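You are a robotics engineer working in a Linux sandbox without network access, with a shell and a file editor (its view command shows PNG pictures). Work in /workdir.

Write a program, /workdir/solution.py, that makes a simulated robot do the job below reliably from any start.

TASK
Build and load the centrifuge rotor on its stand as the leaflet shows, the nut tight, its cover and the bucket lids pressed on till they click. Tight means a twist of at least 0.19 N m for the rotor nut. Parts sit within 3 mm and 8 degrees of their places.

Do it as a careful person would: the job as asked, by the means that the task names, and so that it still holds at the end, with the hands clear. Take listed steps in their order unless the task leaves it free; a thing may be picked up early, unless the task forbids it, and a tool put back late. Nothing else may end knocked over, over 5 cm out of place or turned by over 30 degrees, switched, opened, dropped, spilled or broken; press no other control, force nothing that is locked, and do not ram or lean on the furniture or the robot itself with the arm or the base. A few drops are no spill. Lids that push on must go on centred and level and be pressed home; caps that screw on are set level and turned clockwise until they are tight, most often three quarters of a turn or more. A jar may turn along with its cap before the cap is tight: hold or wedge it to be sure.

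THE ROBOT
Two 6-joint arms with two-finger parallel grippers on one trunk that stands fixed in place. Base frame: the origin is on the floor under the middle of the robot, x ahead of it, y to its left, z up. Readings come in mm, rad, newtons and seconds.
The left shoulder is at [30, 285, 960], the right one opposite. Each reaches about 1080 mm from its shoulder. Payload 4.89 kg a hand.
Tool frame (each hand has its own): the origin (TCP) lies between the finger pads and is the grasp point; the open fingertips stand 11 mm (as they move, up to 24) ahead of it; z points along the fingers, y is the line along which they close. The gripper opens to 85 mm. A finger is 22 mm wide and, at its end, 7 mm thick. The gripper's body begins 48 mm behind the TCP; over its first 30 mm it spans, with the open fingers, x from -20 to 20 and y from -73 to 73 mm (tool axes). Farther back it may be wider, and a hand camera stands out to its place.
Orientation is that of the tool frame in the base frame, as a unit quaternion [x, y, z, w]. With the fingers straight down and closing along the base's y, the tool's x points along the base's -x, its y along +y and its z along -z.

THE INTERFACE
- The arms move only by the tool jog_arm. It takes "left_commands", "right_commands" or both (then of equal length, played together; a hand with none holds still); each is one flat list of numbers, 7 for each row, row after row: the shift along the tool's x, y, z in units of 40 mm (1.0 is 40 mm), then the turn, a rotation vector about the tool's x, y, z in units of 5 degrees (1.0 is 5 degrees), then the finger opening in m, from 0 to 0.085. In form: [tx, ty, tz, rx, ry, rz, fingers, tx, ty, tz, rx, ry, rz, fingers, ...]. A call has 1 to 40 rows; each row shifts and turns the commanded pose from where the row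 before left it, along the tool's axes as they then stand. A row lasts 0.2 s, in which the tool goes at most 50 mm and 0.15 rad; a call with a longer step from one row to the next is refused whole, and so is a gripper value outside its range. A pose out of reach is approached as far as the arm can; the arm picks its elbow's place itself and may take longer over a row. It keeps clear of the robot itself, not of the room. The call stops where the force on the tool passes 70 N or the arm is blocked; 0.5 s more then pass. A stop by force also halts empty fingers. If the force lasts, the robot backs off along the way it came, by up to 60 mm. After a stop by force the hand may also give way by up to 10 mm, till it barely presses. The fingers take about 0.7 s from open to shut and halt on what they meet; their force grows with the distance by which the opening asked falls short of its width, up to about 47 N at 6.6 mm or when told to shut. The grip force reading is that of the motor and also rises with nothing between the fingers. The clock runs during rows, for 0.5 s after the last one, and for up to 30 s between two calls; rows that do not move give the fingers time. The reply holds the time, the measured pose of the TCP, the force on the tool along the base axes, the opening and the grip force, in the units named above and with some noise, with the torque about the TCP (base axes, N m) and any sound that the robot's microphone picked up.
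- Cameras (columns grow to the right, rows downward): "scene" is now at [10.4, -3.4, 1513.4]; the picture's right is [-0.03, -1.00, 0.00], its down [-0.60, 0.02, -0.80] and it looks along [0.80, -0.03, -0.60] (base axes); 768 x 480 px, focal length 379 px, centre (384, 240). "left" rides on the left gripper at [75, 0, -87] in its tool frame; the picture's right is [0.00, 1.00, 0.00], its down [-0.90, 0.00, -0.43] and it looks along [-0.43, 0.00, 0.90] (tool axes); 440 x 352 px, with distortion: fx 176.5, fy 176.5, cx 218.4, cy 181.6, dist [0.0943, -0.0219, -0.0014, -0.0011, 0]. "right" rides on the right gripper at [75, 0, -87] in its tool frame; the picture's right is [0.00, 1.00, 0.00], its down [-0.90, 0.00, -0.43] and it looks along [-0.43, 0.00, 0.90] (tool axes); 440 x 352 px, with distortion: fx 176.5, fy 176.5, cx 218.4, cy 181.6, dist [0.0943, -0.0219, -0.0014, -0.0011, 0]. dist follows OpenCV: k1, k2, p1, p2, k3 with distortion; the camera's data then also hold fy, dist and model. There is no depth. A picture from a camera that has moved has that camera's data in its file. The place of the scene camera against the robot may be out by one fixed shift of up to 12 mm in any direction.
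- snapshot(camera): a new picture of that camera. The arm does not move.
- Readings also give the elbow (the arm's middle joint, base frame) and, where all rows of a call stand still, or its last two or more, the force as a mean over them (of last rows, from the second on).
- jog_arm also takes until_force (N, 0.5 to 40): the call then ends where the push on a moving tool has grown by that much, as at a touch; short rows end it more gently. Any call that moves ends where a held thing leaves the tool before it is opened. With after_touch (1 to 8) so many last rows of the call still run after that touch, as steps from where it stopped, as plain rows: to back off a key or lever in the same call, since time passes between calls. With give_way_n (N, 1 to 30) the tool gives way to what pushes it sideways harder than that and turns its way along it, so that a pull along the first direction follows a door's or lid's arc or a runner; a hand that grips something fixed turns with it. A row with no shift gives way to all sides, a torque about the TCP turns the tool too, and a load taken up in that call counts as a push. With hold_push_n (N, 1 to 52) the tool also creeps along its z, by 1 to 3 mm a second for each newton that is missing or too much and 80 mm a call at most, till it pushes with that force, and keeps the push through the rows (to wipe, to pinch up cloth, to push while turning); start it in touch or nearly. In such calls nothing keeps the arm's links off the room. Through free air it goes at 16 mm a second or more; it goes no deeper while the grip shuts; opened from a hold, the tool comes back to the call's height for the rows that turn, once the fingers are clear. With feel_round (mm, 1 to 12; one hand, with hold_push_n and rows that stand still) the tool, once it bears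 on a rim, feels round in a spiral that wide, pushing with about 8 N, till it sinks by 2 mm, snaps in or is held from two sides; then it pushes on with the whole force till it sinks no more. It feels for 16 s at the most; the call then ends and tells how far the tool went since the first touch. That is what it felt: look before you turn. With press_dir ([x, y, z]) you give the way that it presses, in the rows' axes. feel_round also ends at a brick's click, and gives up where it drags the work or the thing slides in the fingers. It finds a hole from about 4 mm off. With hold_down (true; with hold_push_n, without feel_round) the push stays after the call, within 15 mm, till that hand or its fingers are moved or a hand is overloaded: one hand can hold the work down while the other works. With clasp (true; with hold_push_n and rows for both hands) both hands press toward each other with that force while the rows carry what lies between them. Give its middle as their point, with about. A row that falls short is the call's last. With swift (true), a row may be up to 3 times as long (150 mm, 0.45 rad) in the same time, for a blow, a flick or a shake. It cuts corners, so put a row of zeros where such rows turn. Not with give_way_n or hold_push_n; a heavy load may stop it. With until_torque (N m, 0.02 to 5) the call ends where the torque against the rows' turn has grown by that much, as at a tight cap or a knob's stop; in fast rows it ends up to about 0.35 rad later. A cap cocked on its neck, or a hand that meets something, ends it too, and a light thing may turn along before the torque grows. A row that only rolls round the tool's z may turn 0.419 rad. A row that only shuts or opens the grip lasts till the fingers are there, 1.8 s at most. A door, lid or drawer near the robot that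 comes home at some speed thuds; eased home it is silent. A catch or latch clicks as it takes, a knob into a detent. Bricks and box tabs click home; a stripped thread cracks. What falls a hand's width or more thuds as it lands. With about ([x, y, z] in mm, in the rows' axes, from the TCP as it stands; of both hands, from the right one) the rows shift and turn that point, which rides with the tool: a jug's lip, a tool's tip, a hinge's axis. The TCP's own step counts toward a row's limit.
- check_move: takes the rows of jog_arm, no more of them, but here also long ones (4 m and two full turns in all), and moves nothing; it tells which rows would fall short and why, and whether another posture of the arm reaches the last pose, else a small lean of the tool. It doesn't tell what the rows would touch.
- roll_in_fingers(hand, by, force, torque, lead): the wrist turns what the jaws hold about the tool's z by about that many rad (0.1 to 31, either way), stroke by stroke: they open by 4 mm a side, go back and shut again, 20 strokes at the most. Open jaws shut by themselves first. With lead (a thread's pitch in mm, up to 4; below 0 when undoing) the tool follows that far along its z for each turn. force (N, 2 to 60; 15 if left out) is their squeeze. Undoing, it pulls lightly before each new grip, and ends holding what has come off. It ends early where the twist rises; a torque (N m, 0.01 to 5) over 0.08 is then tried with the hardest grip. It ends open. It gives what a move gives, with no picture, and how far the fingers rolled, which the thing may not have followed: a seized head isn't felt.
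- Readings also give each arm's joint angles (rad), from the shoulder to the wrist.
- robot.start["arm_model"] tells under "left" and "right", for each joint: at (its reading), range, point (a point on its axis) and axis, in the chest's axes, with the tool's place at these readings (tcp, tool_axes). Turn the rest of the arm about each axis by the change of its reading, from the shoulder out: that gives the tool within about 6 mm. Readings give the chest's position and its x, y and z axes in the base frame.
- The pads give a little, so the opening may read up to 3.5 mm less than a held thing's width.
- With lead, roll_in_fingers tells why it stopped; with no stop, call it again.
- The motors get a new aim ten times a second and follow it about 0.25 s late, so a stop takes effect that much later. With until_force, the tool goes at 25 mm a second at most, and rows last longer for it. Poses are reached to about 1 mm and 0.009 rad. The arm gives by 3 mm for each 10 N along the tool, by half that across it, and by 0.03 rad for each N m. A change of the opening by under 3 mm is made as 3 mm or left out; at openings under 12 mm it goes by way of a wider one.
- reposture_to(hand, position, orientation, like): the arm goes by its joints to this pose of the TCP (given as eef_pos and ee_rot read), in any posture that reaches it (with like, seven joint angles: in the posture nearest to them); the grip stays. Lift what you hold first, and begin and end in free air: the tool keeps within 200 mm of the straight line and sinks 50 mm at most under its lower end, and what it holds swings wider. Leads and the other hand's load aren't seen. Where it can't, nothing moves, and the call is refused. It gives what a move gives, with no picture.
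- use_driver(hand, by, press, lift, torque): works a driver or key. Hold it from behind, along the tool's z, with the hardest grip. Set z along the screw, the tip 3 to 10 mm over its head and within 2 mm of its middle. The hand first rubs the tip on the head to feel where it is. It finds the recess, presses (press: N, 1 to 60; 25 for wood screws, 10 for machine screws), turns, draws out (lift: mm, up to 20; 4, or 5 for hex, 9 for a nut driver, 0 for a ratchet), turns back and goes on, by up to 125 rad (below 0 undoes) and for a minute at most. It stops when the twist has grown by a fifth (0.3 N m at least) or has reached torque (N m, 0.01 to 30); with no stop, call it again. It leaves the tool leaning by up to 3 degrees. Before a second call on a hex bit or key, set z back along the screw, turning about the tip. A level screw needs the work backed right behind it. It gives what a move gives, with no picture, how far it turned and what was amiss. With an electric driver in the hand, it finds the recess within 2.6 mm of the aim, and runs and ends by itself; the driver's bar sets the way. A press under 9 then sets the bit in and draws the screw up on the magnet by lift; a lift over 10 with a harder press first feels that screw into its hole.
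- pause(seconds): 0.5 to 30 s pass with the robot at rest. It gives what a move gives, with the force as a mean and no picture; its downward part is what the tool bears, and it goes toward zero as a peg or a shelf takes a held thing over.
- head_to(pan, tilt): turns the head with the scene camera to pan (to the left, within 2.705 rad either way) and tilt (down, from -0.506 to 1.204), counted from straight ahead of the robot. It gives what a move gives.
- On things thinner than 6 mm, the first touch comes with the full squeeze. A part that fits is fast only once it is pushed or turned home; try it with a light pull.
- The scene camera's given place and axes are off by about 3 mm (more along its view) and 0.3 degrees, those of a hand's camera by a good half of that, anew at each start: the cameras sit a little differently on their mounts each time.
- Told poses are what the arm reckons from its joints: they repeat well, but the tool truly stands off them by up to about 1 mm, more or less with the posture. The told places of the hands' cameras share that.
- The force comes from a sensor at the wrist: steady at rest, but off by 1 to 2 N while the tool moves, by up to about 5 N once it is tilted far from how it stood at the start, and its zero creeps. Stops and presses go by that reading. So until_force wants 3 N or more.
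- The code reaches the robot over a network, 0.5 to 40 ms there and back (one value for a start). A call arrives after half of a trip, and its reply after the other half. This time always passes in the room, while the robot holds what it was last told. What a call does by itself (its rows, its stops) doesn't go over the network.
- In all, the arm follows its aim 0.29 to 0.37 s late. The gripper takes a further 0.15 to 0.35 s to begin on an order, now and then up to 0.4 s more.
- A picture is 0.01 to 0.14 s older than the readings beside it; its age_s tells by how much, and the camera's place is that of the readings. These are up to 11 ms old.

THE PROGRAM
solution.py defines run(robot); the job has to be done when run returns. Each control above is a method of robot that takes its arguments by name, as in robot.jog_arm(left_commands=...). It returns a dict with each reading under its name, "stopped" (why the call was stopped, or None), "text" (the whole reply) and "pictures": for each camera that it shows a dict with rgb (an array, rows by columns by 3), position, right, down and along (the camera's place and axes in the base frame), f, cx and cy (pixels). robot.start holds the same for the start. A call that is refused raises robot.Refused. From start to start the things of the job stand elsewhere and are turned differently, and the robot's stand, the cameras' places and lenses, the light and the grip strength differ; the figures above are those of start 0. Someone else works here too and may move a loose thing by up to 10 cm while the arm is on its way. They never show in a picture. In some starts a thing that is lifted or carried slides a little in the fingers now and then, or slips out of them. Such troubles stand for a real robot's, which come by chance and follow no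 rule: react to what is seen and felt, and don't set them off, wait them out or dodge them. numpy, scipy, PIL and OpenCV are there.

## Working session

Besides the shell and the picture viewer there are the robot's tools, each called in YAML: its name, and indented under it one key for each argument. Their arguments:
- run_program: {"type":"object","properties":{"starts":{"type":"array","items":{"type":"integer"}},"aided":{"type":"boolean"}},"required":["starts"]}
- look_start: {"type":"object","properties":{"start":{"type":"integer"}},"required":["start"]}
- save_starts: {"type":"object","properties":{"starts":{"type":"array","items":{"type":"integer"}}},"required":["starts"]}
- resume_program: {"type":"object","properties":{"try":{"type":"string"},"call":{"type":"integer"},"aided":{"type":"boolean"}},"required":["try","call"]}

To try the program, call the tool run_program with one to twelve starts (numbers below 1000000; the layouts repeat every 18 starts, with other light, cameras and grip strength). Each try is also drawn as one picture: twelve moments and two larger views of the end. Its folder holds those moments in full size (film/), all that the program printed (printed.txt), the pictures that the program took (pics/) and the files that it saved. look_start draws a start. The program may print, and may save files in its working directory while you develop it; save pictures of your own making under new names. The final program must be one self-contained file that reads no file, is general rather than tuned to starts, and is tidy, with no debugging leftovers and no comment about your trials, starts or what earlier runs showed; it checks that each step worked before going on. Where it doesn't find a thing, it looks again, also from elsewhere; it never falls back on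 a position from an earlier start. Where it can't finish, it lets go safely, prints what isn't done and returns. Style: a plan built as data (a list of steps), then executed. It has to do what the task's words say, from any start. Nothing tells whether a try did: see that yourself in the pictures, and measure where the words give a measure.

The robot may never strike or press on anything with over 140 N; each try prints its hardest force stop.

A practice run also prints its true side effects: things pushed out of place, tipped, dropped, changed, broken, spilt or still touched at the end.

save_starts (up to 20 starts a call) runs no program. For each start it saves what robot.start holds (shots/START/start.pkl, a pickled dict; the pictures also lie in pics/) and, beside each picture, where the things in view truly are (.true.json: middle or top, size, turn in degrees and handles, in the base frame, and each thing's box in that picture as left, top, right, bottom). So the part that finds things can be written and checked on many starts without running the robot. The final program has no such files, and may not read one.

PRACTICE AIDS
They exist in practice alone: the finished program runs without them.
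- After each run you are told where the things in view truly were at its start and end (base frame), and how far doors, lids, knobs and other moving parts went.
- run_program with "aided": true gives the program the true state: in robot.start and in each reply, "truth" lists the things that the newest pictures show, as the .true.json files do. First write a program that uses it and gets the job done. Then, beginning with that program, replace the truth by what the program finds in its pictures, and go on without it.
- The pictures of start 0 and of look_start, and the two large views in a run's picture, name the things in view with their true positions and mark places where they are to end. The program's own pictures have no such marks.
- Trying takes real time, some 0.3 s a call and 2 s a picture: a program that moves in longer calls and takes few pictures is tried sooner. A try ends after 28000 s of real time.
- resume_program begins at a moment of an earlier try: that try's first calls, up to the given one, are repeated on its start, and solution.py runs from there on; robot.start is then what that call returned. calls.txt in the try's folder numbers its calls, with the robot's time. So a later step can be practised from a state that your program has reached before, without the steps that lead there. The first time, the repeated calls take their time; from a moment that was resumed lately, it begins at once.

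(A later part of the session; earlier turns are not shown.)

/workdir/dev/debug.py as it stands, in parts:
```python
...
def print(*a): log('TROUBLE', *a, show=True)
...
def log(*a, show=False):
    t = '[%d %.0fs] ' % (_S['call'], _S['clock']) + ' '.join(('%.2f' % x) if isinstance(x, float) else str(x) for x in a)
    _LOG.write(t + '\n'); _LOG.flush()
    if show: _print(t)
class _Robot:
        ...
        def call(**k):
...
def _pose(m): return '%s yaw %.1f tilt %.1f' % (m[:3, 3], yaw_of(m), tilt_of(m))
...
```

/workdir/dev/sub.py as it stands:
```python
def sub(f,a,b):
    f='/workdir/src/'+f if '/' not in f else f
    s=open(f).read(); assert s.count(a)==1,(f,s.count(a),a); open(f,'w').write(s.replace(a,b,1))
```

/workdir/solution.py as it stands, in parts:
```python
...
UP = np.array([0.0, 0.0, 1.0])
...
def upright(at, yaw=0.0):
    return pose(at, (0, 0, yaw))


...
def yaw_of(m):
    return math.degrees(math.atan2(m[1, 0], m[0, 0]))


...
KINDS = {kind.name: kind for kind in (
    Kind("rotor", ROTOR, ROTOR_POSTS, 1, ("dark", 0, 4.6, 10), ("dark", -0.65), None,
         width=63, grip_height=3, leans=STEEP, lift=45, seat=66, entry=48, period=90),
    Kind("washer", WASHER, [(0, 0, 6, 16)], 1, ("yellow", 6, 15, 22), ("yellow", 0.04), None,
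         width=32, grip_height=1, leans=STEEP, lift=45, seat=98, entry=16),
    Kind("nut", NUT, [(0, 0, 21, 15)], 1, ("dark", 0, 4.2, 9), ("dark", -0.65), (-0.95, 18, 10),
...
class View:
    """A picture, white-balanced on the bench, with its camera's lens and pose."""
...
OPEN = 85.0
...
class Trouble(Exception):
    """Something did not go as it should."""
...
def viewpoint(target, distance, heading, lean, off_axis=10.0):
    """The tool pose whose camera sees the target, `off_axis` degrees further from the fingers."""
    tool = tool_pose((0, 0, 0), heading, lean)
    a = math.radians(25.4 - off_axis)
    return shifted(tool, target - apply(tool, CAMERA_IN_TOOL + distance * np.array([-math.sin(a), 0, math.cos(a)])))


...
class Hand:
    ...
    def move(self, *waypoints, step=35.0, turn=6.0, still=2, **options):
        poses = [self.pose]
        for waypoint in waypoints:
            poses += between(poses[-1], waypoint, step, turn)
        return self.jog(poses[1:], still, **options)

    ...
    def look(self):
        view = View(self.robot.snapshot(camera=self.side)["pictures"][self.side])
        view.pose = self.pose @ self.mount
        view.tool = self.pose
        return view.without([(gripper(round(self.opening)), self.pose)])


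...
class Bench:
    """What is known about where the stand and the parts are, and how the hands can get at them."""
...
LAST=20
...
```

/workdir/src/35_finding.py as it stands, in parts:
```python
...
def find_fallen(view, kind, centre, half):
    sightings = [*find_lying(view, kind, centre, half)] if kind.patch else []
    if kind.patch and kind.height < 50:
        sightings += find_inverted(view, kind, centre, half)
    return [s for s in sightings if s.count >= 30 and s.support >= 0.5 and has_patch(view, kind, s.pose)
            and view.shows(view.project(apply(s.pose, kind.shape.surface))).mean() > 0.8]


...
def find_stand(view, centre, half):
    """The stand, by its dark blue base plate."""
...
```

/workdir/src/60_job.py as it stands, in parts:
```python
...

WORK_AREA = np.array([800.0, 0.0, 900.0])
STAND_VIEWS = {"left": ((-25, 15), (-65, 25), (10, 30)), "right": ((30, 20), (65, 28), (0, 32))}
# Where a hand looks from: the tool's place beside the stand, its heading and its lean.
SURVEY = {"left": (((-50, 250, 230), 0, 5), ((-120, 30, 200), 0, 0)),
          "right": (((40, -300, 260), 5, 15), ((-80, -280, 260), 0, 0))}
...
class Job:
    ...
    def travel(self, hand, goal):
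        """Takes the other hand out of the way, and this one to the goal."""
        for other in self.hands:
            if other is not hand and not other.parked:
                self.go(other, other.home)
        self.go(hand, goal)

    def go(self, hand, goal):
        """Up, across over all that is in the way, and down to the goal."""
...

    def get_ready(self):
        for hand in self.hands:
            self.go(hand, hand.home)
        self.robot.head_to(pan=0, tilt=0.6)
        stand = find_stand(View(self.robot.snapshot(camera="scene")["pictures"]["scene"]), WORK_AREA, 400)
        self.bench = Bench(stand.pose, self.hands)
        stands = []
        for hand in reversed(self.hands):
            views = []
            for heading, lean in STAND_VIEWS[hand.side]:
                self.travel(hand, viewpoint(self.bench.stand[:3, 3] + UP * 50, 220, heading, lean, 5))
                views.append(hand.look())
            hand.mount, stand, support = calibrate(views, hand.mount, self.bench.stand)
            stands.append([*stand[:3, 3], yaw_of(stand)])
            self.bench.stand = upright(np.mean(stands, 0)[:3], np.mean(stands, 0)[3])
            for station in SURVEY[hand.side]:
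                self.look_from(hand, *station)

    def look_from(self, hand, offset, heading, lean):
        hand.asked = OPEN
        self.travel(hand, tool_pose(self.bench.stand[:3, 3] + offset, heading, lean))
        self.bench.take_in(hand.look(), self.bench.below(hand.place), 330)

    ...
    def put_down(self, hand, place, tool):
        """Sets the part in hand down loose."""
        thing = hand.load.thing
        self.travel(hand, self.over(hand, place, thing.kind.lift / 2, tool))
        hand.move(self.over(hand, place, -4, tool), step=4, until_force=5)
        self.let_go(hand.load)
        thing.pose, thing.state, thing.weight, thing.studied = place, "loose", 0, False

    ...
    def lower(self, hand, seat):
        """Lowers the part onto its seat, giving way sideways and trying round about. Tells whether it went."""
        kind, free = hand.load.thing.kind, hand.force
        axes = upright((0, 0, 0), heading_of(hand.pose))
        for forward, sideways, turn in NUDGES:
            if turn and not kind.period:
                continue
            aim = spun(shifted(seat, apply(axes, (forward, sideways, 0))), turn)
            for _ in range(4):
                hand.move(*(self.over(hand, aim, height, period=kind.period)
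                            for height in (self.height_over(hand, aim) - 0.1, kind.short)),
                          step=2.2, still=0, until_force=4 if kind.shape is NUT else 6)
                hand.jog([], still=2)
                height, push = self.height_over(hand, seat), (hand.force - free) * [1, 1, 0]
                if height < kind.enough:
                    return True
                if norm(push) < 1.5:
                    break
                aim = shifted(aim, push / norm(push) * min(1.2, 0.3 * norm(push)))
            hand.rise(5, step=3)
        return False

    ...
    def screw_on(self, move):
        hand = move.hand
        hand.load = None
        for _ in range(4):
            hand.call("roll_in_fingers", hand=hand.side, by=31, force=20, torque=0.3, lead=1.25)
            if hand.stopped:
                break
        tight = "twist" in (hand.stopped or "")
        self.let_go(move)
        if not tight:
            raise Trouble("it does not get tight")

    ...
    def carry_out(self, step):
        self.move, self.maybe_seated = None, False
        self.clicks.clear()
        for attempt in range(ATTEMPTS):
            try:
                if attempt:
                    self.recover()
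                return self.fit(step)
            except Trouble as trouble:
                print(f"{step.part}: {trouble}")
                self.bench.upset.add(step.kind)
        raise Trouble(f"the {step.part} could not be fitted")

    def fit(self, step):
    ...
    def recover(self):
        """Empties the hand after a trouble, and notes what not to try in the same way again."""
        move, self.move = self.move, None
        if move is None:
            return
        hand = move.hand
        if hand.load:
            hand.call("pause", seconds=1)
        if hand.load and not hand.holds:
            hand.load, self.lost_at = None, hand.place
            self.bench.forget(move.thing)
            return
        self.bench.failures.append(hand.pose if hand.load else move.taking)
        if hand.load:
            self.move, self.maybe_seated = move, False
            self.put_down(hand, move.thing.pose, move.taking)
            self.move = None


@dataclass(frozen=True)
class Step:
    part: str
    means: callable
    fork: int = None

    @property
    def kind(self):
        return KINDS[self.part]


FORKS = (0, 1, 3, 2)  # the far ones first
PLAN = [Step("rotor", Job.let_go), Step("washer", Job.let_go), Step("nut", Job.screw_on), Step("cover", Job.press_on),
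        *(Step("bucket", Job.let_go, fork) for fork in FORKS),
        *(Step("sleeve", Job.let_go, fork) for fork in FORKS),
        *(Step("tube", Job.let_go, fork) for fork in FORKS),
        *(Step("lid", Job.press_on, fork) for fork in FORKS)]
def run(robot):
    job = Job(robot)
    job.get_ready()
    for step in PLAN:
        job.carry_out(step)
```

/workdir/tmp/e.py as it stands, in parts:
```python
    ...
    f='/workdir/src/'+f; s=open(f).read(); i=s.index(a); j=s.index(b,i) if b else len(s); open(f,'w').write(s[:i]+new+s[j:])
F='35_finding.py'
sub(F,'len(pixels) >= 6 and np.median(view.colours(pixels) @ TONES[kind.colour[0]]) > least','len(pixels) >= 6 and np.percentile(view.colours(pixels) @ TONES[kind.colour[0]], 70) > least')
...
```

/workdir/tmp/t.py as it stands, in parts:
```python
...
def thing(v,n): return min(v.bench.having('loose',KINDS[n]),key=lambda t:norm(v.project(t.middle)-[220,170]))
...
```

```bash
cd /workdir && cat dev/build.py dev/debug.py dev/hooks.py dev/lg.sh dev/sub.py dev/v.py; nproc; free -g; ls runs | tail -30
```

```text
"""build.py final | build.py LAST [run_dir step]"""
import sys,glob,base64,pickle
src=''.join(open(f).read() for f in sorted(glob.glob('/workdir/src/*.py')))
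if sys.argv[1]!='final':
    res=''
    if len(sys.argv)>2:
        raw=open(glob.glob('/workdir/runs/%s*/state%02d.pkl'%(sys.argv[2],int(sys.argv[3])))[0],'rb').read(); res=base64.b64encode(raw).decode()
        print('resume at call',pickle.loads(raw)['call'])
    src+='\nLAST=%s\nRESUME=%r\nHOOKS=%r\n'%(sys.argv[1],res,open('/workdir/dev/hooks.py').read()+(open('/workdir/tmp/exp.py').read() if 'exp' in sys.argv else ''))+open('/workdir/dev/debug.py').read()
compile(src,'solution.py','exec')
open('/workdir/solution.py','w').write(src)


# ---- development harness (never part of the final program)
import pickle, base64, traceback, re as _re, time as _time
np.set_printoptions(suppress=True, precision=2, linewidth=200)
_print = print
def print(*a): log('TROUBLE', *a, show=True)
_LOG = open('log.txt', 'w')
_S = dict(call=0, clock=0.0, truth={}, views=0)
def log(*a, show=False):
    t = '[%d %.0fs] ' % (_S['call'], _S['clock']) + ' '.join(('%.2f' % x) if isinstance(x, float) else str(x) for x in a)
    _LOG.write(t + '\n'); _LOG.flush()
    if show: _print(t)
class _Robot:
    def __init__(s, r): s.r = r; s.start = r.start; s.Refused = r.Refused; s.last = None
    def __getattr__(s, name):
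        f = getattr(s.r, name)
        def call(**k):
            rep = f(**k); _S['call'] += 1; s.last = rep
            _S['clock'] = rep.get('clock', _S['clock'])
            if rep.get('truth'): _S['truth'] = rep['truth']
            if name != 'snapshot':
                side = k.get('hand') or ('right' if 'right_commands' in k else 'left')
                opts = {a: (np.round(b, 2).tolist() if isinstance(b, (list, float)) else b) for a, b in k.items() if 'commands' not in a}
                n = len(k.get(side + '_commands', [])) // 7
                extra = [l for l in rep['text'].split('\n') if not _re.match(r'(clock|left_|right_|chest|head pan|truth|\w+ joints allow)', l) and l.strip()]
                log('   ', name, side[0], n, opts, np.array(rep[side + '_eef_pos']), 'F', np.array(rep[side + '_wrist_force']), 'T', np.array(rep[side + '_wrist_torque']),
                    'o', rep[side + '_opening'], '|', _re.sub(r'; the commanded pose now lies.*?got', '', ' '.join(extra))[:400])
            return rep
        return call
def _wrap(cls, name, after):
    f = getattr(cls, name)
    def g(self, *a, **k):
        r = f(self, *a, **k); after(self, r, *a, **k); return r
    setattr(cls, name, g)
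def _pose(m): return '%s yaw %.1f tilt %.1f' % (m[:3, 3], yaw_of(m), tilt_of(m))
_NAMES = {'rotor': 'centrifuge rotor', 'washer': 'clamp washer', 'nut': 'rotor nut', 'cover': 'nut cover', 'bucket': 'rotor bucket', 'sleeve': 'tube sleeve', 'tube': 'crude oil tube', 'lid': 'bucket lid'}
def _true(kind, at):
    ts = [t for t in _S['truth'] or [] if t['name'] == _NAMES[kind.name]]
    if not ts: return ''
    c = apply(at, [0, 0, kind.height / 2])
    t = min(ts, key=lambda t: norm(c - t['centre']))
    return 'true-est %s dyaw %.1f tilt %s' % (t['centre'] - c, wrap(t['yaw'] - yaw_of(at), kind.period) if kind.period else 0, t['tilt'])
exec(HOOKS)
def run(robot):
    robot = _Robot(robot)
    first = 0
    if RESUME:
        st = pickle.loads(base64.b64decode(RESUME)); first = st['step']; _S['call'] = st['call']
        job = _restore(robot, st)
        _S['job'] = job
    else:
        job = _S['job'] = Job(robot)
    try:
        if 'experiment' in globals():
            for h in job.hands: h.read(robot.start)
            return experiment(job, robot, *job.hands)
        if not RESUME:
            job.get_ready()
            log('stand', _pose(job.bench.stand), [(t.kind.name, t.place[:2].round().tolist(), round(t.support, 2)) for t in job.bench.things])
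        for k, step in list(enumerate(PLAN))[first:LAST]:
            pickle.dump({**_state(job), 'step': k}, open('state%02d.pkl' % k, 'wb'))
            log('STEP', k, step.part, step.fork)
            job.carry_out(step)
        pickle.dump({**_state(job), 'step': LAST}, open('state%02d.pkl' % LAST, 'wb'))
        log('END', show=True)
    except Exception as e:
        log('FAILED', k if 'k' in dir() else '', repr(e), show=True); log(traceback.format_exc())
def _state(job):
    return dict(stand=job.bench.stand, things=[{**vars(t), 'kind': t.kind.name} for t in job.bench.things],
                hands=[{k: v for k, v in vars(h).items() if k not in ('robot', 'load', 'clicks')} for h in job.hands],
                job={k: v for k, v in vars(job).items() if k not in ('robot', 'hands', 'bench', 'clicks', 'move')},
                bench={**{k: v for k, v in vars(job.bench).items() if k not in ('things', 'hands')}, 'upset': [k.name for k in job.bench.upset]}, call=_S['call'])
def _restore(robot, st):
    job = Job.__new__(Job); job.robot = robot; job.hands = []; job.clicks = []; job.lost_at = job.move = None; job.maybe_seated = False; vars(job).update(st['job'])
    for d in st['hands']:
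        h = Hand.__new__(Hand); vars(h).update(d); h.robot = robot; h.load = None; h.clicks = job.clicks
        h.mirror = np.array([1, 1 if h.side == 'left' else -1, 1]); job.hands.append(h)
    job.bench = Bench(st['stand'], job.hands); vars(job.bench).update(st['bench']); job.bench.upset = {KINDS[n] for n in job.bench.upset}
    job.bench.things = [Thing(**{**t, 'kind': KINDS[t['kind']]}) for t in st['things']]
    return job
def _look(self, v):
    p = self.robot.last['pictures'][self.side]; job = _S['job']
    pickle.dump(dict(picture=dict(p), tool=self.pose, mount=self.mount, opening=self.opening, side=self.side, grip=self.load and self.load.grip,
                     load=self.load and self.load.thing.kind.name, truth=self.robot.last.get('truth'), stand=job.bench.stand,
                     things=[(t.kind.name, t.pose, t.state) for t in job.bench.things]), open('v%04d.pkl' % _S['call'], 'wb'))
    log('  look', self.side)
_wrap(Hand, 'look', _look)
def _move(g):
    return g and '%s %s at %s tilt %.0f: h%.0f l%.0f -> %s tilt %.0f h%.0f l%.0f merit %.1f' % (g.hand.side, g.thing.kind.name, g.thing.middle.round(), tilt_of(g.thing.pose),
        heading_of(g.taking), lean_of(g.taking), g.goal[:3, 3].round(), tilt_of(g.goal), heading_of(g.setting), lean_of(g.setting), g.merit)
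_wrap(Bench, 'next_move', lambda s, g, *a: log(' choose', _move(g)))
_wrap(Job, 'check_grip', lambda s, f, h, v, **k: log(' grip', (h.load.grip - inverse(h.load.hold.tool))[:3, 3], 'tilt %.1f' % (tilt_of(h.load.hold.tool @ h.load.grip)), 'sup', f.support, f.count, _true(h.load.thing.kind, h.pose @ h.load.grip)))
_wrap(Bench, 'sight', lambda s, r, v, f=None, *a: log(' sight', r[0], 'sup', r[1], 'rotor', [round(wrap(yaw_of(t.pose), 90), 1) for t in s.having('fitted', KINDS['rotor'])], f and (f.kind.name, f.place - s.stand[:3, 3], _true(f.kind, shifted(f.pose, r[0])))))
_wrap(Job, 'lower', lambda s, r, h, seat: log(' lowered', r, float(s.height_over(h, seat))))
_wrap(Bench, 'take_in', lambda s, r, *a, **k: log(' seen', [(t.kind.name, t.middle[:2].round(1).tolist(), round(tilt_of(t.pose)), round(t.support, 2), round(t.weight, 1), _true(t.kind, t.pose)[9:]) for t in r]))
_wrap(Job, 'search', lambda s, r, kind: log(' SURVEY', [(t.state[0], t.middle[:2].round().tolist(), round(tilt_of(t.pose)), round(t.support, 2), round(t.weight, 1)) for t in s.bench.things if t.kind is kind and t.state != 'fitted'], 'missing', s.bench.missing(kind)))
_wrap(Job, 'study', lambda s, r, t: log(' studied', t.state, t.middle.round(), round(tilt_of(t.pose)), t.support, _true(t.kind, t.pose)))
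_wrap(Bench, 'make_room', lambda s, g, *a: log(' choose ROOM', _move(g)))
def _result(s, r, step):
    seat = s.bench.seat(KINDS[step.part], step.fork)
    ts = [t for t in _S['truth'] if t['name'] == _NAMES[step.part] and norm(seat[:2, 3] - t['centre'][:2]) < 20]
    log(' RESULT', step.part, step.fork, [(t['centre'][:2], t['foot_top_z'], t['yaw'], t['tilt']) for t in ts])
_wrap(Job, 'fit', _result)
#!/bin/bash
# lg.sh run [from-step [to-step]] : the log without free-air moves
f=$(ls -d /workdir/runs/$1*|head -1)/log.txt
awk -v a="${2:-0}" -v b="${3:-99}" '/\] STEP /{s=$4} s!=""&&s>=a&&s<=b' $f | grep -v '^ \|Traceback\|  look \| seen \|jog_arm . [0-9]* {} .*| *$' | sed 's/array//g; s/true-est/te/; s/np.float64//g; s/stopped in row \([0-9]*\) ([a-z]* hand): the force on the tool changed by as much as was asked/touch@\1/g; s/ T \[[^]]*\]//; s/, .press_dir.: \[[^]]*\]//; s/  */ /g' | cut -c1-${W:-190}
def sub(f,a,b):
    f='/workdir/src/'+f if '/' not in f else f
    s=open(f).read(); assert s.count(a)==1,(f,s.count(a),a); open(f,'w').write(s.replace(a,b,1))
"""v.py run cols scale calls... : raw pictures (flipped) of saved views"""
import sys; sys.path.insert(0,'/workdir/dev')
from lab import *
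d=glob.glob('/workdir/runs/%s*'%sys.argv[1])[0]; ims=[]
for c in sys.argv[4:]:
    crop=c.endswith('c'); c=int(c.rstrip('c'))
    v=lv(d+'/v%04d.pkl'%c); im=np.ascontiguousarray(v.raw[::-1,::-1]); sc=float(sys.argv[3])
    if crop: im=im[60:236,110:330]; sc*=2
    im=cv2.resize(im,None,fx=sc,fy=sc,interpolation=cv2.INTER_CUBIC); cv2.putText(im,v.name,(4,14),0,0.45,(255,255,0),1); ims.append(im)
tile(ims,int(sys.argv[2]),'/workdir/tmp/a.png')
2
               total        used        free      shared  buff/cache   available
Mem:               3           0           3           0           0           3
Swap:              0           0           0
002_start1
003_start0
004_start0
005_start0
006_start13
006_start2
006_start7
007_start0
008_start0
009_start0
010_start0
011_start0
012_start0
013_start0
014_start0
015_start0
016_start1
016_start2
016_start3
016_start4
016_start5
016_start6
017_start3
018_start3
019_start6
020_start5
021_start5
022_start5
023_start3
023_start4
```

View /workdir/start0/pics/000_scene.png

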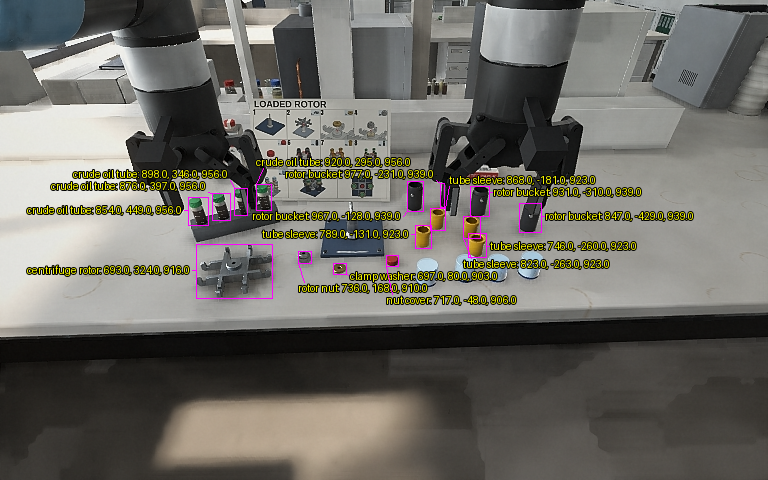

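```bash
cd /workdir && cp -r src old/src3 && cat > tmp/e1.py <<'EOF'
import sys; sys.path.insert(0,'/workdir/dev')
from sub import sub
sub('35_finding.py',"kind.shape.surface))).mean() > 0.8]","kind.shape.surface))).mean() > 0.7]")
sub('60_job.py',"""        for _ in range(4):
            hand.call("roll_in_fingers\"""","""        for _ in range(6):
            hand.call("roll_in_fingers\"""")
sub('60_job.py',"""WORK_AREA = np.array([800.0, 0.0, 900.0])
""","""WORK_AREA = np.array([800.0, 0.0, 900.0])
HEAD_VIEWS = ((0, 0.6), (0.3, 0.75), (-0.3, 0.75), (0, 0.4))
""")
sub('60_job.py',"""    def get_ready(self):
        for hand in self.hands:
            self.go(hand, hand.home)
        self.robot.head_to(pan=0, tilt=0.6)
        stand = find_stand(View(self.robot.snapshot(camera="scene")["pictures"]["scene"]), WORK_AREA, 400)
        self.bench = Bench(stand.pose, self.hands)
        stands = []
        for hand in reversed(self.hands):
            views = []
            for heading, lean in STAND_VIEWS[hand.side]:
                self.travel(hand, viewpoint(self.bench.stand[:3, 3] + UP * 50, 220, heading, lean, 5))
                views.append(hand.look())
            hand.mount, stand, support = calibrate(views, hand.mount, self.bench.stand)
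            stands.append([*stand[:3, 3], yaw_of(stand)])
            self.bench.stand = upright(np.mean(stands, 0)[:3], np.mean(stands, 0)[3])
            for station in SURVEY[hand.side]:
                self.look_from(hand, *station)
""","""    def park(self):
        for hand in sorted(self.hands, key=lambda h: h.parked):
            hand.asked = hand.asked or OPEN
            self.go(hand, hand.home)

    def overviews(self):
        \"\"\"Views of the whole bench, from one place after another.\"\"\"
        for pan, tilt in HEAD_VIEWS:
            self.robot.head_to(pan=pan, tilt=tilt)
            yield View(self.robot.snapshot(camera="scene")["pictures"]["scene"])
        for hand in self.hands:
            yield hand.look()

    def get_ready(self):
        \"\"\"Finds the stand, measures it and the hands' cameras against each other, and surveys the parts.\"\"\"
        self.park()
        stand = next(filter(None, (find_stand(view, WORK_AREA, 400) for view in self.overviews())), None)
        if stand is None:
            raise Trouble("the stand is not found")
        self.bench = Bench(stand.pose, self.hands)
        stands = []
        for hand in reversed(self.hands):
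            stand = self.measure_stand(hand)
            stands.append([*stand[:3, 3], yaw_of(stand)])
            self.bench.stand = upright(np.mean(stands, 0)[:3], np.mean(stands, 0)[3])
            for station in SURVEY[hand.side]:
                self.look_from(hand, *station)

    def measure_stand(self, hand):
        views = []
        for distance in (220, 260, 190):
            for heading, lean in STAND_VIEWS[hand.side]:
                self.travel(hand, viewpoint(self.bench.stand[:3, 3] + UP * 50, distance, heading, lean, 5))
                views.append(hand.look())
            mount, stand, support = calibrate(views, hand.mount, self.bench.stand)
            if support >= 0.45:
                hand.mount = mount
                return stand
        raise Trouble(f"the {hand.side} hand's camera does not make out the stand")
""")
sub('60_job.py',"""            except Trouble as trouble:
                print(f"{step.part}: {trouble}")
                self.bench.upset.add(step.kind)
        raise Trouble(f"the {step.part} could not be fitted")
""","""            except (Trouble, self.robot.Refused) as trouble:
                print(f"{step}: {trouble}")
                self.bench.upset.add(step.kind)
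        raise Trouble(f"the {step.part} could not be fitted")
""")
sub('60_job.py',"""            self.put_down(hand, move.thing.pose, move.taking)
            self.move = None

""","""            self.put_down(hand, move.thing.pose, move.taking)
            self.move = None

    def finish(self):
        \"\"\"Sets down what is still in hand and takes both hands clear.\"\"\"
        for action in (self.recover, self.recover, self.park):
            with suppress(Trouble, self.robot.Refused):
                action()

""")
sub('60_job.py',"""        return KINDS[self.part]

""","""        return KINDS[self.part]

    def __str__(self):
        return self.part if self.fork is None else f"{self.part} for fork {self.fork}"

""")
sub('60_job.py',"""    job = Job(robot)
    job.get_ready()
    for step in PLAN:
        job.carry_out(step)
""","""    job, to_do = Job(robot), list(PLAN)
    try:
        job.get_ready()
        while to_do:
            job.carry_out(to_do[0])
            to_do.pop(0)
    except (Trouble, robot.Refused) as trouble:
        print(f"Stopped: {trouble}.")
    finally:
        job.finish()
        print("Not done: " + ", ".join(map(str, to_do)) if to_do else "The rotor is built and loaded.")
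""")
sub('/workdir/dev/debug.py',"""        log('END', show=True)
""","""        if LAST == 20: job.finish()
        log('END', show=True)
""")
open('/workdir/dev/hooks.py','a').write('''_cal = calibrate
def calibrate(*a):
    r = _cal(*a); log(' calibrated', r[0][:3, 3], _pose(r[1]), 'sup', r[2]); return r
''')
EOF
python3 tmp/e1.py && python3 dev/build.py 20 && python3 -m pyflakes solution.py 2>/dev/null | head; cat dev/lab.py | head -60; ls runs/023_start4 | head -20
```

```text
import glob,pickle,sys
exec(''.join(open(f).read() for f in sorted(glob.glob('/workdir/src/*.py'))),globals())
np.set_printoptions(suppress=True,precision=2,linewidth=170)
def tile(ims,cols,out):
    h=max(i.shape[0] for i in ims);w=max(i.shape[1] for i in ims)
    ims=[cv2.copyMakeBorder(i,0,h-i.shape[0],0,w-i.shape[1],0) for i in ims]
    while len(ims)%cols: ims.append(ims[0]*0)
    cv2.imwrite(out,np.vstack([np.hstack(ims[i:i+cols]) for i in range(0,len(ims),cols)])[:,:,::-1])
def loadv(f):
    r=pickle.load(open(f,'rb')); v=View(list(r['pictures'].values())[0]); v.r=r
    if 'p' in r:
        v.tool=pose(r['p']); v.tool[:3,:3]=r['R']; v.opening=r['opening']
        if 'gripper' in globals(): v.free=1-v.mask(gripper(round(v.opening)),v.tool,3)
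    return v
def show(v,items,size=440,half=None,centre=None,label='',flip=True,gain=190):
    pts=[edge_points(v,s,a) for s,a in items]
    allp=np.vstack([p[1] for p in pts]) if pts else np.zeros((0,2))
    if centre is None: centre=(allp.min(0)+allp.max(0))/2 if len(allp) else v.centre
    if half is None: half=np.ptp(allp,axis=0).max()/2+8 if len(allp) else 200
    sc=size/2/half*(-1 if flip else 1)
    M=np.array([[sc,0,size/2-centre[0]*sc],[0,sc,size/2-centre[1]*sc]])
    src=v.rgb*gain; src=src+(1-v.free[...,None])*np.array([30,0,30])
    im=cv2.warpAffine(src.clip(0,255).astype(np.uint8),M,(size,size),flags=cv2.INTER_CUBIC)
    for P,px,n,t in pts:
        if not len(px): continue
        o,s=find_edges(v,px,n,t,1.5)
        for q,oo,ss in zip(px,o,s):
            cv2.circle(im,tuple(np.rint((M[:,:2]@q+M[:,2])*4).astype(int)),4,(0,255,0) if abs(oo)<.9 and ss>.015 else (255,0,0),-1,shift=2)
    cv2.putText(im,label,(4,14),0,0.45,(255,255,0),1)
    return im
def dimfit(make,d0,views,place,spread,spans=(2,1.5,1.5,1.5),start=None,dspread=2.0,verbose=True):
    """coordinate-free dims fit: make(dims)->Shape; place(x)->[(view,cam,at)]"""
    d=np.array(d0,float); x=np.zeros(len(spread)) if start is None else np.array(start,float); spread=np.array(spread,float)
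    for span in spans:
        S=make(d); Sd=[make(d+0.1*e) for e in np.eye(len(d))]
        rows=[];ms=[];ws=[]
        L=place(x); Lx=[place(x+0.01*e) for e in np.eye(len(x))]
        for i,(v,cam,at) in enumerate(L):
            v.pose=cam; P,px,n,t=edge_points(v,S,at,1.0)
            if not len(P): continue
            o,s=find_edges(v,px,n,t,span)
            J=[((v.pixels(apply(inverse(l[i][1])@l[i][2],P))-px)*n).sum(-1)/.01 for l in Lx]
            for S2 in Sd:
                P2,px2,n2,t2=edge_points(v,S2,at,0.5)
                dd=np.linalg.norm(P[:,None]-P2[None],axis=-1); k=dd.argmin(1)
                J.append(np.where(dd.min(1)<1.5,((px2[k]-px)*(n+n2[k])/2).sum(-1),0).clip(-.4,.4)/.1)
            rows.append(np.stack(J,-1));ms.append(-o);ws.append(np.clip((s-.008)/.04,0,1))
        J=np.vstack(rows);m=np.concatenate(ms);w0=np.concatenate(ws); ch=np.zeros(J.shape[1])
        pr=np.r_[spread,np.full(len(d),dspread)]
        for _ in range(6):
            w=w0/(1+((m+J@ch)/.6)**2)**2/.25
            ch=-np.linalg.solve(J.T@(J*w[:,None])+np.diag(pr**-2),J.T@(w*m)+np.r_[x,d-d0]/pr**2)
        x=x+ch[:len(x)];d=d+ch[len(x):]; r=m+J@ch; g=(abs(r)<.9)&(w0>.2)
    if verbose: print('dims',d,'x',x,'sup %.2f rms %.2f'%(g.mean(),np.sqrt((r[g]**2).mean())))
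    return d,x
def fingercal(views,rot=(0,0,0)):
    keep=[v.free for v in views]
    for v in views: v.free=np.zeros_like(v.free); v.free[200:252]=1
    f=fit_edges(lambda x:[(v,v.told@pose(x,rot),FINGERTIPS,v.tool) for v in views],[3,3,3],(6,4,3,2,1.5))
    for v,k in zip(views,keep): v.free=k
calls.txt
film
film.png
log.txt
pics
printed.txt
solution.py
state00.pkl
state01.pkl
state02.pkl
state03.pkl
state04.pkl
state05.pkl
state06.pkl
state07.pkl
state08.pkl
state09.pkl
state10.pkl
state11.pkl
state12.pkl
```

```bash
cd /workdir && python3 - <<'EOF'
import sys; sys.path.insert(0,'/workdir/dev')
from sub import sub
sub('60_job.py',"""            hand.asked = hand.asked or OPEN
            self.go(hand, hand.home)""","""            self.go(hand, hand.home)""")
EOF
python3 dev/build.py 20; df -h /workdir /tmp | cat; du -sh runs
```

```text
Filesystem      Size  Used Avail Use% Mounted on
/dev/vda        252G  2.2G   79G   3% /
/dev/vda        252G  2.2G   79G   3% /
798M	runs
```

run_program:
  starts: [3,2,8,9,10,11]
  aided: true

```text
start 3: the program ran to its end; ended at 160 s after 67 calls; force stops 0; side effects: none; picture: runs/024_start3/film.png
truly, at the start (base frame, mm): centrifuge rotor middle [710.0, 344.0, 916.0], turned -73.0 degrees; clamp washer middle [686.0, 159.0, 903.0], turned -124.0 degrees; rotor bucket middle [858.0, -100.0, 939.0], turned -106.0 degrees; tube sleeve middle [760.0, -139.0, 923.0], turned -99.0 degrees; crude oil tube middle [864.0, 390.0, 956.0], turned -64.0 degrees; rotor bucket middle [962.0, -198.0, 939.0], turned -69.0 degrees; tube sleeve middle [773.0, -226.0, 923.0], turned -94.0 degrees; crude oil tube middle [888.0, 339.0, 956.0], turned -64.0 degrees; rotor bucket middle [858.0, -215.0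, 939.0], turned -107.0 degrees; tube sleeve middle [841.0, -300.0, 923.0], turned -63.0 degrees; crude oil tube middle [913.0, 289.0, 956.0], turned -64.0 degrees; rotor bucket middle [951.0, -410.0, 939.0], turned -122.0 degrees; tube sleeve middle [721.0, -417.0, 923.0], turned -101.0 degrees; crude oil tube middle [937.0, 238.0, 957.0], turned -64.0 degrees; rotor nut middle [647.0, 67.0, 910.0], turned -72.0 degrees; nut cover middle [661.0, -24.0, 906.0], turned -83.0 degrees
truly, at the end (base frame, mm): centrifuge rotor middle [820.0, 50.0, 982.0], turned -90.0 degrees; clamp washer middle [820.0, 49.0, 1001.0], turned -142.0 degrees; rotor bucket middle [858.0, -100.0, 939.0], turned -106.0 degrees; tube sleeve middle [760.0, -139.0, 923.0], turned -99.0 degrees; crude oil tube middle [864.0, 390.0, 956.0], turned -64.0 degrees; rotor bucket middle [962.0, -198.0, 939.0], turned -69.0 degrees; tube sleeve middle [773.0, -226.0, 923.0], turned -94.0 degrees; crude oil tube middle [888.0, 339.0, 956.0], turned -64.0 degrees; rotor bucket middle [858.0, -215.0, 939.0], turned -107.0 degrees; tube sleeve middle [841.0, -300.0, 923.0], turned -63.0 degrees; crude oil tube middle [913.0, 289.0, 956.0], turned -64.0 degrees; rotor bucket middle [951.0, -410.0, 939.0], turned -122.0 degrees; tube sleeve middle [721.0, -417.0, 923.0], turned -101.0 degrees; crude oil tube middle [937.0, 238.0, 957.0], turned -64.0 degrees; rotor nut middle [642.0, 25.0, 914.0], turned 148.0 degrees; nut cover middle [661.0, -24.0, 906.0], turned -83.0 degrees
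[66 158s] TROUBLE nut: it has slipped out of the fingers
[67 160s] FAILED 2 AttributeError("'NoneType' object has no attribute 'hand'")

start 2: the program ran to its end; ended at 1539 s after 549 calls; force stops 0; side effects: none; picture: runs/024_start2/film.png
truly, at the start (base frame, mm): centrifuge rotor middle [691.0, 295.0, 916.0], turned -85.0 degrees; clamp washer middle [755.0, 165.0, 903.0], turned -90.0 degrees; rotor bucket middle [928.0, -133.0, 939.0], turned -121.0 degrees; tube sleeve middle [827.0, -141.0, 923.0], turned -84.0 degrees; crude oil tube middle [862.0, 414.0, 956.0], turned -79.0 degrees; rotor bucket middle [854.0, -237.0, 939.0], turned -89.0 degrees; tube sleeve middle [766.0, -184.0, 923.0], turned -93.0 degrees; crude oil tube middle [872.0, 359.0, 956.0], turned -79.0 degrees; rotor bucket middle [977.0, -269.0, 939.0], turned -98.0 degrees; tube sleeve middle [706.0, -313.0, 923.0], turned -111.0 degrees; crude oil tube middle [883.0, 304.0, 956.0], turned -79.0 degrees; rotor bucket middle [860.0, -342.0, 939.0], turned -122.0 degrees; tube sleeve middle [728.0, -413.0, 923.0], turned -103.0 degrees; crude oil tube middle [893.0, 249.0, 956.0], turned -79.0 degrees; rotor nut middle [594.0, 56.0, 910.0], turned -110.0 degrees; nut cover middle [621.0, -84.0, 906.0], turned -89.0 degrees
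truly, at the end (base frame, mm): centrifuge rotor middle [820.0, 50.0, 982.0], turned -90.0 degrees; clamp washer middle [820.0, 50.0, 1001.0], turned -59.0 degrees; rotor bucket middle [753.0, 50.0, 961.0], turned -180.0 degrees; crude oil tube middle [752.0, 49.0, 979.0], turned -109.0 degrees; rotor bucket middle [886.0, 51.0, 961.0], turned 0.0 degrees; tube sleeve middle [821.0, -17.0, 985.0], turned -80.0 degrees; crude oil tube middle [820.0, -17.0, 979.0], turned -80.0 degrees; rotor bucket middle [820.0, 115.0, 961.0], turned -90.0 degrees; rotor bucket middle [821.0, -16.0, 961.0], turned 91.0 degrees; tube sleeve middle [753.0, 50.0, 985.0], turned -66.0 degrees; rotor nut middle [820.0, 50.0, 1015.0], turned -108.0 degrees; nut cover middle [820.0, 50.0, 1025.0], turned -79.0 degrees; bucket lid middle [886.0, 51.0, 1014.0], turned -76.0 degrees; bucket lid middle [820.0, 115.0, 1014.0], turned -64.0 degrees; bucket lid middle [821.0, -16.0, 1014.0], turned -111.0 degrees; bucket lid middle [753.0, 50.0, 1014.0], turned -87.0 degrees
[117 430s] TROUBLE bucket for fork 0: it has slipped out of the fingers
[161 560s] TROUBLE bucket for fork 0: it has slipped out of the fingers
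[199 685s] TROUBLE bucket for fork 0: it has slipped out of the fingers
[230 775s] TROUBLE bucket for fork 1: it has slipped out of the fingers
[306 989s] TROUBLE sleeve for fork 0: the sleeve is not where it was
[549 1539s] END

start 8: the program ran to its end; ended at 1801 s after 461 calls; force stops 0; side effects: none; picture: runs/024_start8/film.png
truly, at the start (base frame, mm): centrifuge rotor middle [700.0, 318.0, 916.0], turned -61.0 degrees; clamp washer middle [641.0, 122.0, 903.0], turned -76.0 degrees; rotor bucket middle [844.0, -120.0, 939.0], turned -121.0 degrees; tube sleeve middle [762.0, -99.0, 923.0], turned -97.0 degrees; crude oil tube middle [929.0, 379.0, 956.0], turned -113.0 degrees; rotor bucket middle [956.0, -228.0, 939.0], turned -87.0 degrees; tube sleeve middle [759.0, -207.0, 923.0], turned -97.0 degrees; crude oil tube middle [907.0, 328.0, 956.0], turned -113.0 degrees; rotor bucket middle [934.0, -309.0, 939.0], turned -91.0 degrees; tube sleeve middle [759.0, -316.0, 923.0], turned -76.0 degrees; crude oil tube middle [885.0, 276.0, 956.0], turned -113.0 degrees; rotor bucket middle [855.0, -397.0, 939.0], turned -67.0 degrees; tube sleeve middle [663.0, -369.0, 923.0], turned -61.0 degrees; crude oil tube middle [863.0, 225.0, 956.0], turned -113.0 degrees; rotor nut middle [605.0, 35.0, 910.0], turned -115.0 degrees; nut cover middle [635.0, -16.0, 906.0], turned -88.0 degrees
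truly, at the end (base frame, mm): centrifuge rotor middle [820.0, 50.0, 982.0], turned -88.0 degrees; clamp washer middle [820.0, 50.0, 1001.0], turned -73.0 degrees; rotor bucket middle [818.0, 116.0, 961.0], turned -88.0 degrees; tube sleeve middle [762.0, -99.0, 923.0], turned -97.0 degrees; crude oil tube middle [929.0, 379.0, 956.0], turned -113.0 degrees; rotor bucket middle [821.0, -16.0, 961.0], turned -88.0 degrees; tube sleeve middle [759.0, -207.0, 923.0], turned -97.0 degrees; crude oil tube middle [907.0, 328.0, 956.0], turned -113.0 degrees; rotor bucket middle [935.0, -358.0, 923.0], turned -179.0 degrees; tube sleeve middle [759.0, -316.0, 923.0], turned -76.0 degrees; crude oil tube middle [885.0, 276.0, 956.0], turned -113.0 degrees; rotor bucket middle [886.0, 52.0, 961.0], turned 2.0 degrees; tube sleeve middle [663.0, -369.0, 923.0], turned -61.0 degrees; crude oil tube middle [863.0, 225.0, 956.0], turned -113.0 degrees; rotor nut middle [820.0, 50.0, 1015.0], turned -95.0 degrees; nut cover middle [820.0, 50.0, 1025.0], turned -78.0 degrees
[108 389s] TROUBLE bucket for fork 0: the bucket is not where it was
[180 566s] TROUBLE bucket for fork 2: it has slipped out of the fingers
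[185 578s] TROUBLE bucket for fork 2: none is found that the fingers can get at
[205 665s] TROUBLE bucket for fork 2: none is found that the fingers can get at
[225 754s] TROUBLE bucket for fork 2: none is found that the fingers can get at
[245 842s] TROUBLE bucket for fork 2: none is found that the fingers can get at
[265 930s] TROUBLE bucket for fork 2: none is found that the fingers can get at
[285 1018s] TROUBLE bucket for fork 2: none is found that the fingers can get at
[305 1104s] TROUBLE bucket for fork 2: none is found that the fingers can get at
[325 1191s] TROUBLE bucket for fork 2: none is found that the fingers can get at
[343 1273s] TROUBLE bucket for fork 2: the bucket is not where it was
[363 1364s] TROUBLE bucket for fork 2: none is found that the fingers can get at
[383 1452s] TROUBLE bucket for fork 2: none is found that the fingers can get at
[403 1541s] TROUBLE bucket for fork 2: none is found that the fingers can get at
[423 1628s] TROUBLE bucket for fork 2: none is found that the fingers can get at
[441 1711s] TROUBLE bucket for fork 2: the bucket is not where it was
[461 1801s] TROUBLE bucket for fork 2: none is found that the fingers can get at
[461 1801s] FAILED 7 Trouble('the bucket could not be fitted')

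start 9: the program ran to its end; ended at 1145 s after 435 calls; force stops 0; side effects: none; picture: runs/024_start9/film.png
truly, at the start (base frame, mm): centrifuge rotor middle [686.0, 344.0, 916.0], turned -83.0 degrees; clamp washer middle [633.0, 110.0, 903.0], turned -63.0 degrees; rotor bucket middle [880.0, -126.0, 939.0], turned -111.0 degrees; tube sleeve middle [728.0, -71.0, 923.0], turned -83.0 degrees; crude oil tube middle [869.0, 419.0, 956.0], turned -92.0 degrees; rotor bucket middle [852.0, -205.0, 939.0], turned -101.0 degrees; tube sleeve middle [738.0, -183.0, 923.0], turned -86.0 degrees; crude oil tube middle [867.0, 363.0, 956.0], turned -92.0 degrees; rotor bucket middle [958.0, -267.0, 939.0], turned -120.0 degrees; tube sleeve middle [686.0, -284.0, 923.0], turned -114.0 degrees; crude oil tube middle [865.0, 307.0, 956.0], turned -92.0 degrees; rotor bucket middle [849.0, -345.0, 939.0], turned -127.0 degrees; tube sleeve middle [770.0, -272.0, 923.0], turned -101.0 degrees; crude oil tube middle [863.0, 251.0, 956.0], turned -92.0 degrees; rotor nut middle [696.0, 103.0, 910.0], turned -77.0 degrees; nut cover middle [616.0, 11.0, 906.0], turned -53.0 degrees
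truly, at the end (base frame, mm): centrifuge rotor middle [820.0, 50.0, 982.0], turned -92.0 degrees; clamp washer middle [820.0, 50.0, 1001.0], turned -53.0 degrees; rotor bucket middle [886.0, 49.0, 961.0], turned 178.0 degrees; crude oil tube middle [754.0, 53.0, 979.0], turned -123.0 degrees; rotor bucket middle [819.0, -15.0, 961.0], turned -92.0 degrees; crude oil tube middle [818.0, -15.0, 979.0], turned -68.0 degrees; rotor bucket middle [822.0, 116.0, 961.0], turned -93.0 degrees; tube sleeve middle [755.0, 52.0, 985.0], turned -86.0 degrees; rotor bucket middle [755.0, 52.0, 961.0], turned 178.0 degrees; tube sleeve middle [818.0, -15.0, 985.0], turned -82.0 degrees; rotor nut middle [820.0, 50.0, 1015.0], turned 150.0 degrees; nut cover middle [820.0, 50.0, 1025.0], turned -43.0 degrees; bucket lid middle [886.0, 49.0, 1014.0], turned -79.0 degrees; bucket lid middle [822.0, 116.0, 1014.0], turned -96.0 degrees; bucket lid middle [819.0, -15.0, 1014.0], turned -71.0 degrees; bucket lid middle [755.0, 52.0, 1014.0], turned -75.0 degrees
[435 1145s] END

start 10: the program ran to its end; ended at 1132 s after 423 calls; force stops 0; side effects: none; picture: runs/024_start10/film.png
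truly, at the start (base frame, mm): centrifuge rotor middle [697.0, 284.0, 916.0], turned -80.0 degrees; clamp washer middle [674.0, 68.0, 903.0], turned -97.0 degrees; rotor bucket middle [938.0, -100.0, 939.0], turned -79.0 degrees; tube sleeve middle [835.0, -132.0, 923.0], turned -117.0 degrees; crude oil tube middle [847.0, 369.0, 956.0], turned -61.0 degrees; rotor bucket middle [884.0, -228.0, 939.0], turned -84.0 degrees; tube sleeve middle [764.0, -108.0, 923.0], turned -93.0 degrees; crude oil tube middle [873.0, 320.0, 956.0], turned -61.0 degrees; rotor bucket middle [893.0, -306.0, 939.0], turned -67.0 degrees; tube sleeve middle [759.0, -193.0, 923.0], turned -69.0 degrees; crude oil tube middle [900.0, 271.0, 956.0], turned -61.0 degrees; rotor bucket middle [904.0, -397.0, 939.0], turned -76.0 degrees; tube sleeve middle [718.0, -321.0, 923.0], turned -104.0 degrees; crude oil tube middle [927.0, 222.0, 956.0], turned -61.0 degrees; rotor nut middle [695.0, 129.0, 910.0], turned -93.0 degrees; nut cover middle [600.0, -57.0, 906.0], turned -124.0 degrees
truly, at the end (base frame, mm): centrifuge rotor middle [820.0, 50.0, 982.0], turned -89.0 degrees; clamp washer middle [820.0, 50.0, 1001.0], turned -95.0 degrees; rotor bucket middle [818.0, 116.0, 961.0], turned -88.0 degrees; rotor bucket middle [822.0, -16.0, 961.0], turned -88.0 degrees; tube sleeve middle [818.0, 117.0, 985.0], turned -73.0 degrees; crude oil tube middle [821.0, -16.0, 979.0], turned -70.0 degrees; rotor bucket middle [886.0, 52.0, 961.0], turned 2.0 degrees; tube sleeve middle [822.0, -16.0, 985.0], turned -83.0 degrees; crude oil tube middle [818.0, 117.0, 979.0], turned -59.0 degrees; rotor bucket middle [754.0, 49.0, 961.0], turned 1.0 degrees; tube sleeve middle [753.0,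 48.0, 985.0], turned -86.0 degrees; rotor nut middle [820.0, 50.0, 1015.0], turned -95.0 degrees; nut cover middle [820.0, 50.0, 1025.0], turned -103.0 degrees; bucket lid middle [886.0, 52.0, 1014.0], turned -106.0 degrees; bucket lid middle [818.0, 116.0, 1014.0], turned -65.0 degrees; bucket lid middle [822.0, -16.0, 1014.0], turned -64.0 degrees
[423 1132s] END

start 11: the program ran to its end; ended at 1095 s after 419 calls; force stops 0; side effects: none; picture: runs/024_start11/film.png
truly, at the start (base frame, mm): centrifuge rotor middle [705.0, 308.0, 916.0], turned -104.0 degrees; clamp washer middle [644.0, 88.0, 903.0], turned -87.0 degrees; rotor bucket middle [871.0, -99.0, 939.0], turned -72.0 degrees; tube sleeve middle [692.0, -36.0, 923.0], turned -71.0 degrees; crude oil tube middle [891.0, 369.0, 956.0], turned -101.0 degrees; rotor bucket middle [879.0, -215.0, 939.0], turned -115.0 degrees; tube sleeve middle [660.0, -189.0, 923.0], turned -56.0 degrees; crude oil tube middle [881.0, 314.0, 956.0], turned -101.0 degrees; rotor bucket middle [991.0, -262.0, 939.0], turned -82.0 degrees; tube sleeve middle [879.0, -295.0, 923.0], turned -66.0 degrees; crude oil tube middle [871.0, 259.0, 956.0], turned -101.0 degrees; rotor bucket middle [1002.0, -359.0, 939.0], turned -136.0 degrees; tube sleeve middle [776.0, -321.0, 923.0], turned -89.0 degrees; crude oil tube middle [860.0, 204.0, 956.0], turned -101.0 degrees; rotor nut middle [720.0, 164.0, 910.0], turned -121.0 degrees; nut cover middle [671.0, 25.0, 906.0], turned -103.0 degrees
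truly, at the end (base frame, mm): centrifuge rotor middle [820.0, 50.0, 982.0], turned -90.0 degrees; clamp washer middle [820.0, 50.0, 1001.0], turned -87.0 degrees; rotor bucket middle [887.0, 50.0, 961.0], turned 0.0 degrees; rotor bucket middle [819.0, 116.0, 961.0], turned -90.0 degrees; crude oil tube middle [819.0, -16.0, 979.0], turned -121.0 degrees; rotor bucket middle [820.0, -16.0, 961.0], turned -89.0 degrees; tube sleeve middle [819.0, -16.0, 985.0], turned -47.0 degrees; rotor bucket middle [753.0, 49.0, 961.0], turned -180.0 degrees; tube sleeve middle [753.0, 50.0, 985.0], turned -67.0 degrees; crude oil tube middle [752.0, 50.0, 979.0], turned -111.0 degrees; rotor nut middle [820.0, 50.0, 1015.0], turned -131.0 degrees; nut cover middle [820.0, 50.0, 1025.0], turned -93.0 degrees; bucket lid middle [887.0, 50.0, 1014.0], turned -89.0 degrees; bucket lid middle [819.0, 116.0, 1014.0], turned -71.0 degrees; bucket lid middle [820.0, -16.0, 1014.0], turned -32.0 degrees; bucket lid middle [753.0, 49.0, 1014.0], turned -63.0 degrees
[419 1094s] END
```

```bash
cd /workdir && tail -32 runs/024_start3/log.txt | cut -c1-330; grep -h calibrated runs/024*/log.txt | cut -c1-200
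```

```text
[57 142s]  choose left nut at [647.  67. 911.] tilt 0: h-30 l0 -> [ 821.   50. 1005.] tilt 0 h-30 l0 merit 32.9
[58 146s]     jog_arm l 14 {} [647.1  68.2 967.3] F [0.9 0.4 0.2] T [-0.03  0.15  0.01] o 45.60 | 
[59 146s]   look left
[59 146s]  seen [('nut', [646.9, 66.9], 0, 0.79, 4.4, '[ 0.13  0.13 -0.75] dyaw 0.0 tilt 0')]
[60 148s]     jog_arm l 3 {} [647.1  67.1 966.3] F [ 0.6  0.5 -0.2] T [-0.08  0.1   0.01] o 45.60 | 
[61 151s]     jog_arm l 11 {'until_force': 8} [647.1  67.  925.8] F [0.3 0.5 0.2] T [-0.04  0.07  0.  ] o 45.60 | 
[62 152s]     jog_arm l 1 {} [647.   67.  925.9] F [ 0.2 -0.1  0.5] T [ 0.    0.07 -0.01] o 30.10 | 
[63 153s]     jog_arm l 3 {} [647.   67.1 934.1] F [ 0.5  0.3 -1.3] T [-0.05  0.08 -0.04] o 30.10 | 
[64 155s]     jog_arm l 6 {} [646.5  67.3 971.2] F [ 0.9  0.4 -1.7] T [-0.06  0.14 -0.02] o 30.10 | 
[65 155s]   look left
[65 155s]  grip [-0.69  0.    0.22] tilt 0.4 sup 0.90 98 true-est [-0.98  0.11  0.38] dyaw 0.0 tilt 0
[66 158s]     jog_arm l 17 {} [ 795.7   51.3 1056.5] F [0.6 0.  0.1] T [-0.04  0.1  -0.03] o 0.00 | heard: thud stopped in row 12 (left hand): the held thing left the tool; the commanded pose is now the measured one
[66 158s] TROUBLE nut: it has slipped out of the fingers
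[67 160s]     pause l 0 {'seconds': 1} [ 795.9   51.4 1056.2] F [0.3 1.  0.1] T [-0.16  0.04 -0.01] o 0.00 | 
[67 160s] FAILED 2 AttributeError("'NoneType' object has no attribute 'hand'")
[67 160s] Traceback (most recent call last):
  File "solution.py", line 1753, in run
    job.carry_out(step)
    ~~~~~~~~~~~~~^^^^^^
  File "solution.py", line 1611, in carry_out
    return self.fit(step)
           ~~~~~~~~^^^^^^
  File "solution.py", line 1723, in g
    r = f(self, *a, **k); after(self, r, *a, **k); return r
  File "solution.py", line 1618, in fit
    move = (self.maybe_seated and self.find_seated(step)) or self.bring(step)
                                  ~~~~~~~~~~~~~~~~^^^^^^
  File "solution.py", line 1548, in find_seated
    hand = move.hand
           ^^^^^^^^^
AttributeError: 'NoneType' object has no attribute 'hand'

[10 25s]  calibrated [ 74.21  -1.09 -87.71] [821.39  49.77 899.81] yaw -0.0 tilt 0.0 sup 0.95
[21 61s]  calibrated [ 74.74  -2.38 -85.89] [820.73  50.05 898.92] yaw 0.2 tilt 0.0 sup 0.93
[10 25s]  calibrated [ 75.41   1.37 -88.79] [820.95  49.94 900.74] yaw -0.2 tilt 0.0 sup 0.94
[21 59s]  calibrated [ 75.58  -0.67 -87.46] [821.23  49.37 900.32] yaw -0.0 tilt 0.0 sup 0.91
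[10 25s]  calibrated [ 74.6    0.25 -87.39] [820.57  50.67 899.89] yaw 0.1 tilt 0.0 sup 0.95
[21 60s]  calibrated [ 73.36  -0.99 -84.94] [820.53  49.51 900.77] yaw 0.1 tilt 0.0 sup 0.96
[10 25s]  calibrated [ 77.95   1.96 -87.8 ] [820.69  50.34 900.45] yaw 0.2 tilt 0.0 sup 0.96
[21 61s]  calibrated [ 75.85   0.6  -86.83] [820.99  49.85 900.15] yaw 0.2 tilt 0.0 sup 0.95
[10 24s]  calibrated [ 75.07  -0.87 -86.15] [821.53  49.57 899.52] yaw -0.2 tilt 0.0 sup 0.95
[21 60s]  calibrated [ 73.95   0.   -85.07] [820.71  49.11 899.49] yaw 0.1 tilt 0.0 sup 0.91
[10 24s]  calibrated [ 74.12  -0.79 -86.28] [820.49  50.55 899.97] yaw 0.1 tilt 0.0 sup 0.95
[21 59s]  calibrated [ 74.47  -0.27 -91.16] [820.92  49.58 899.22] yaw 0.0 tilt 0.0 sup 0.92
```

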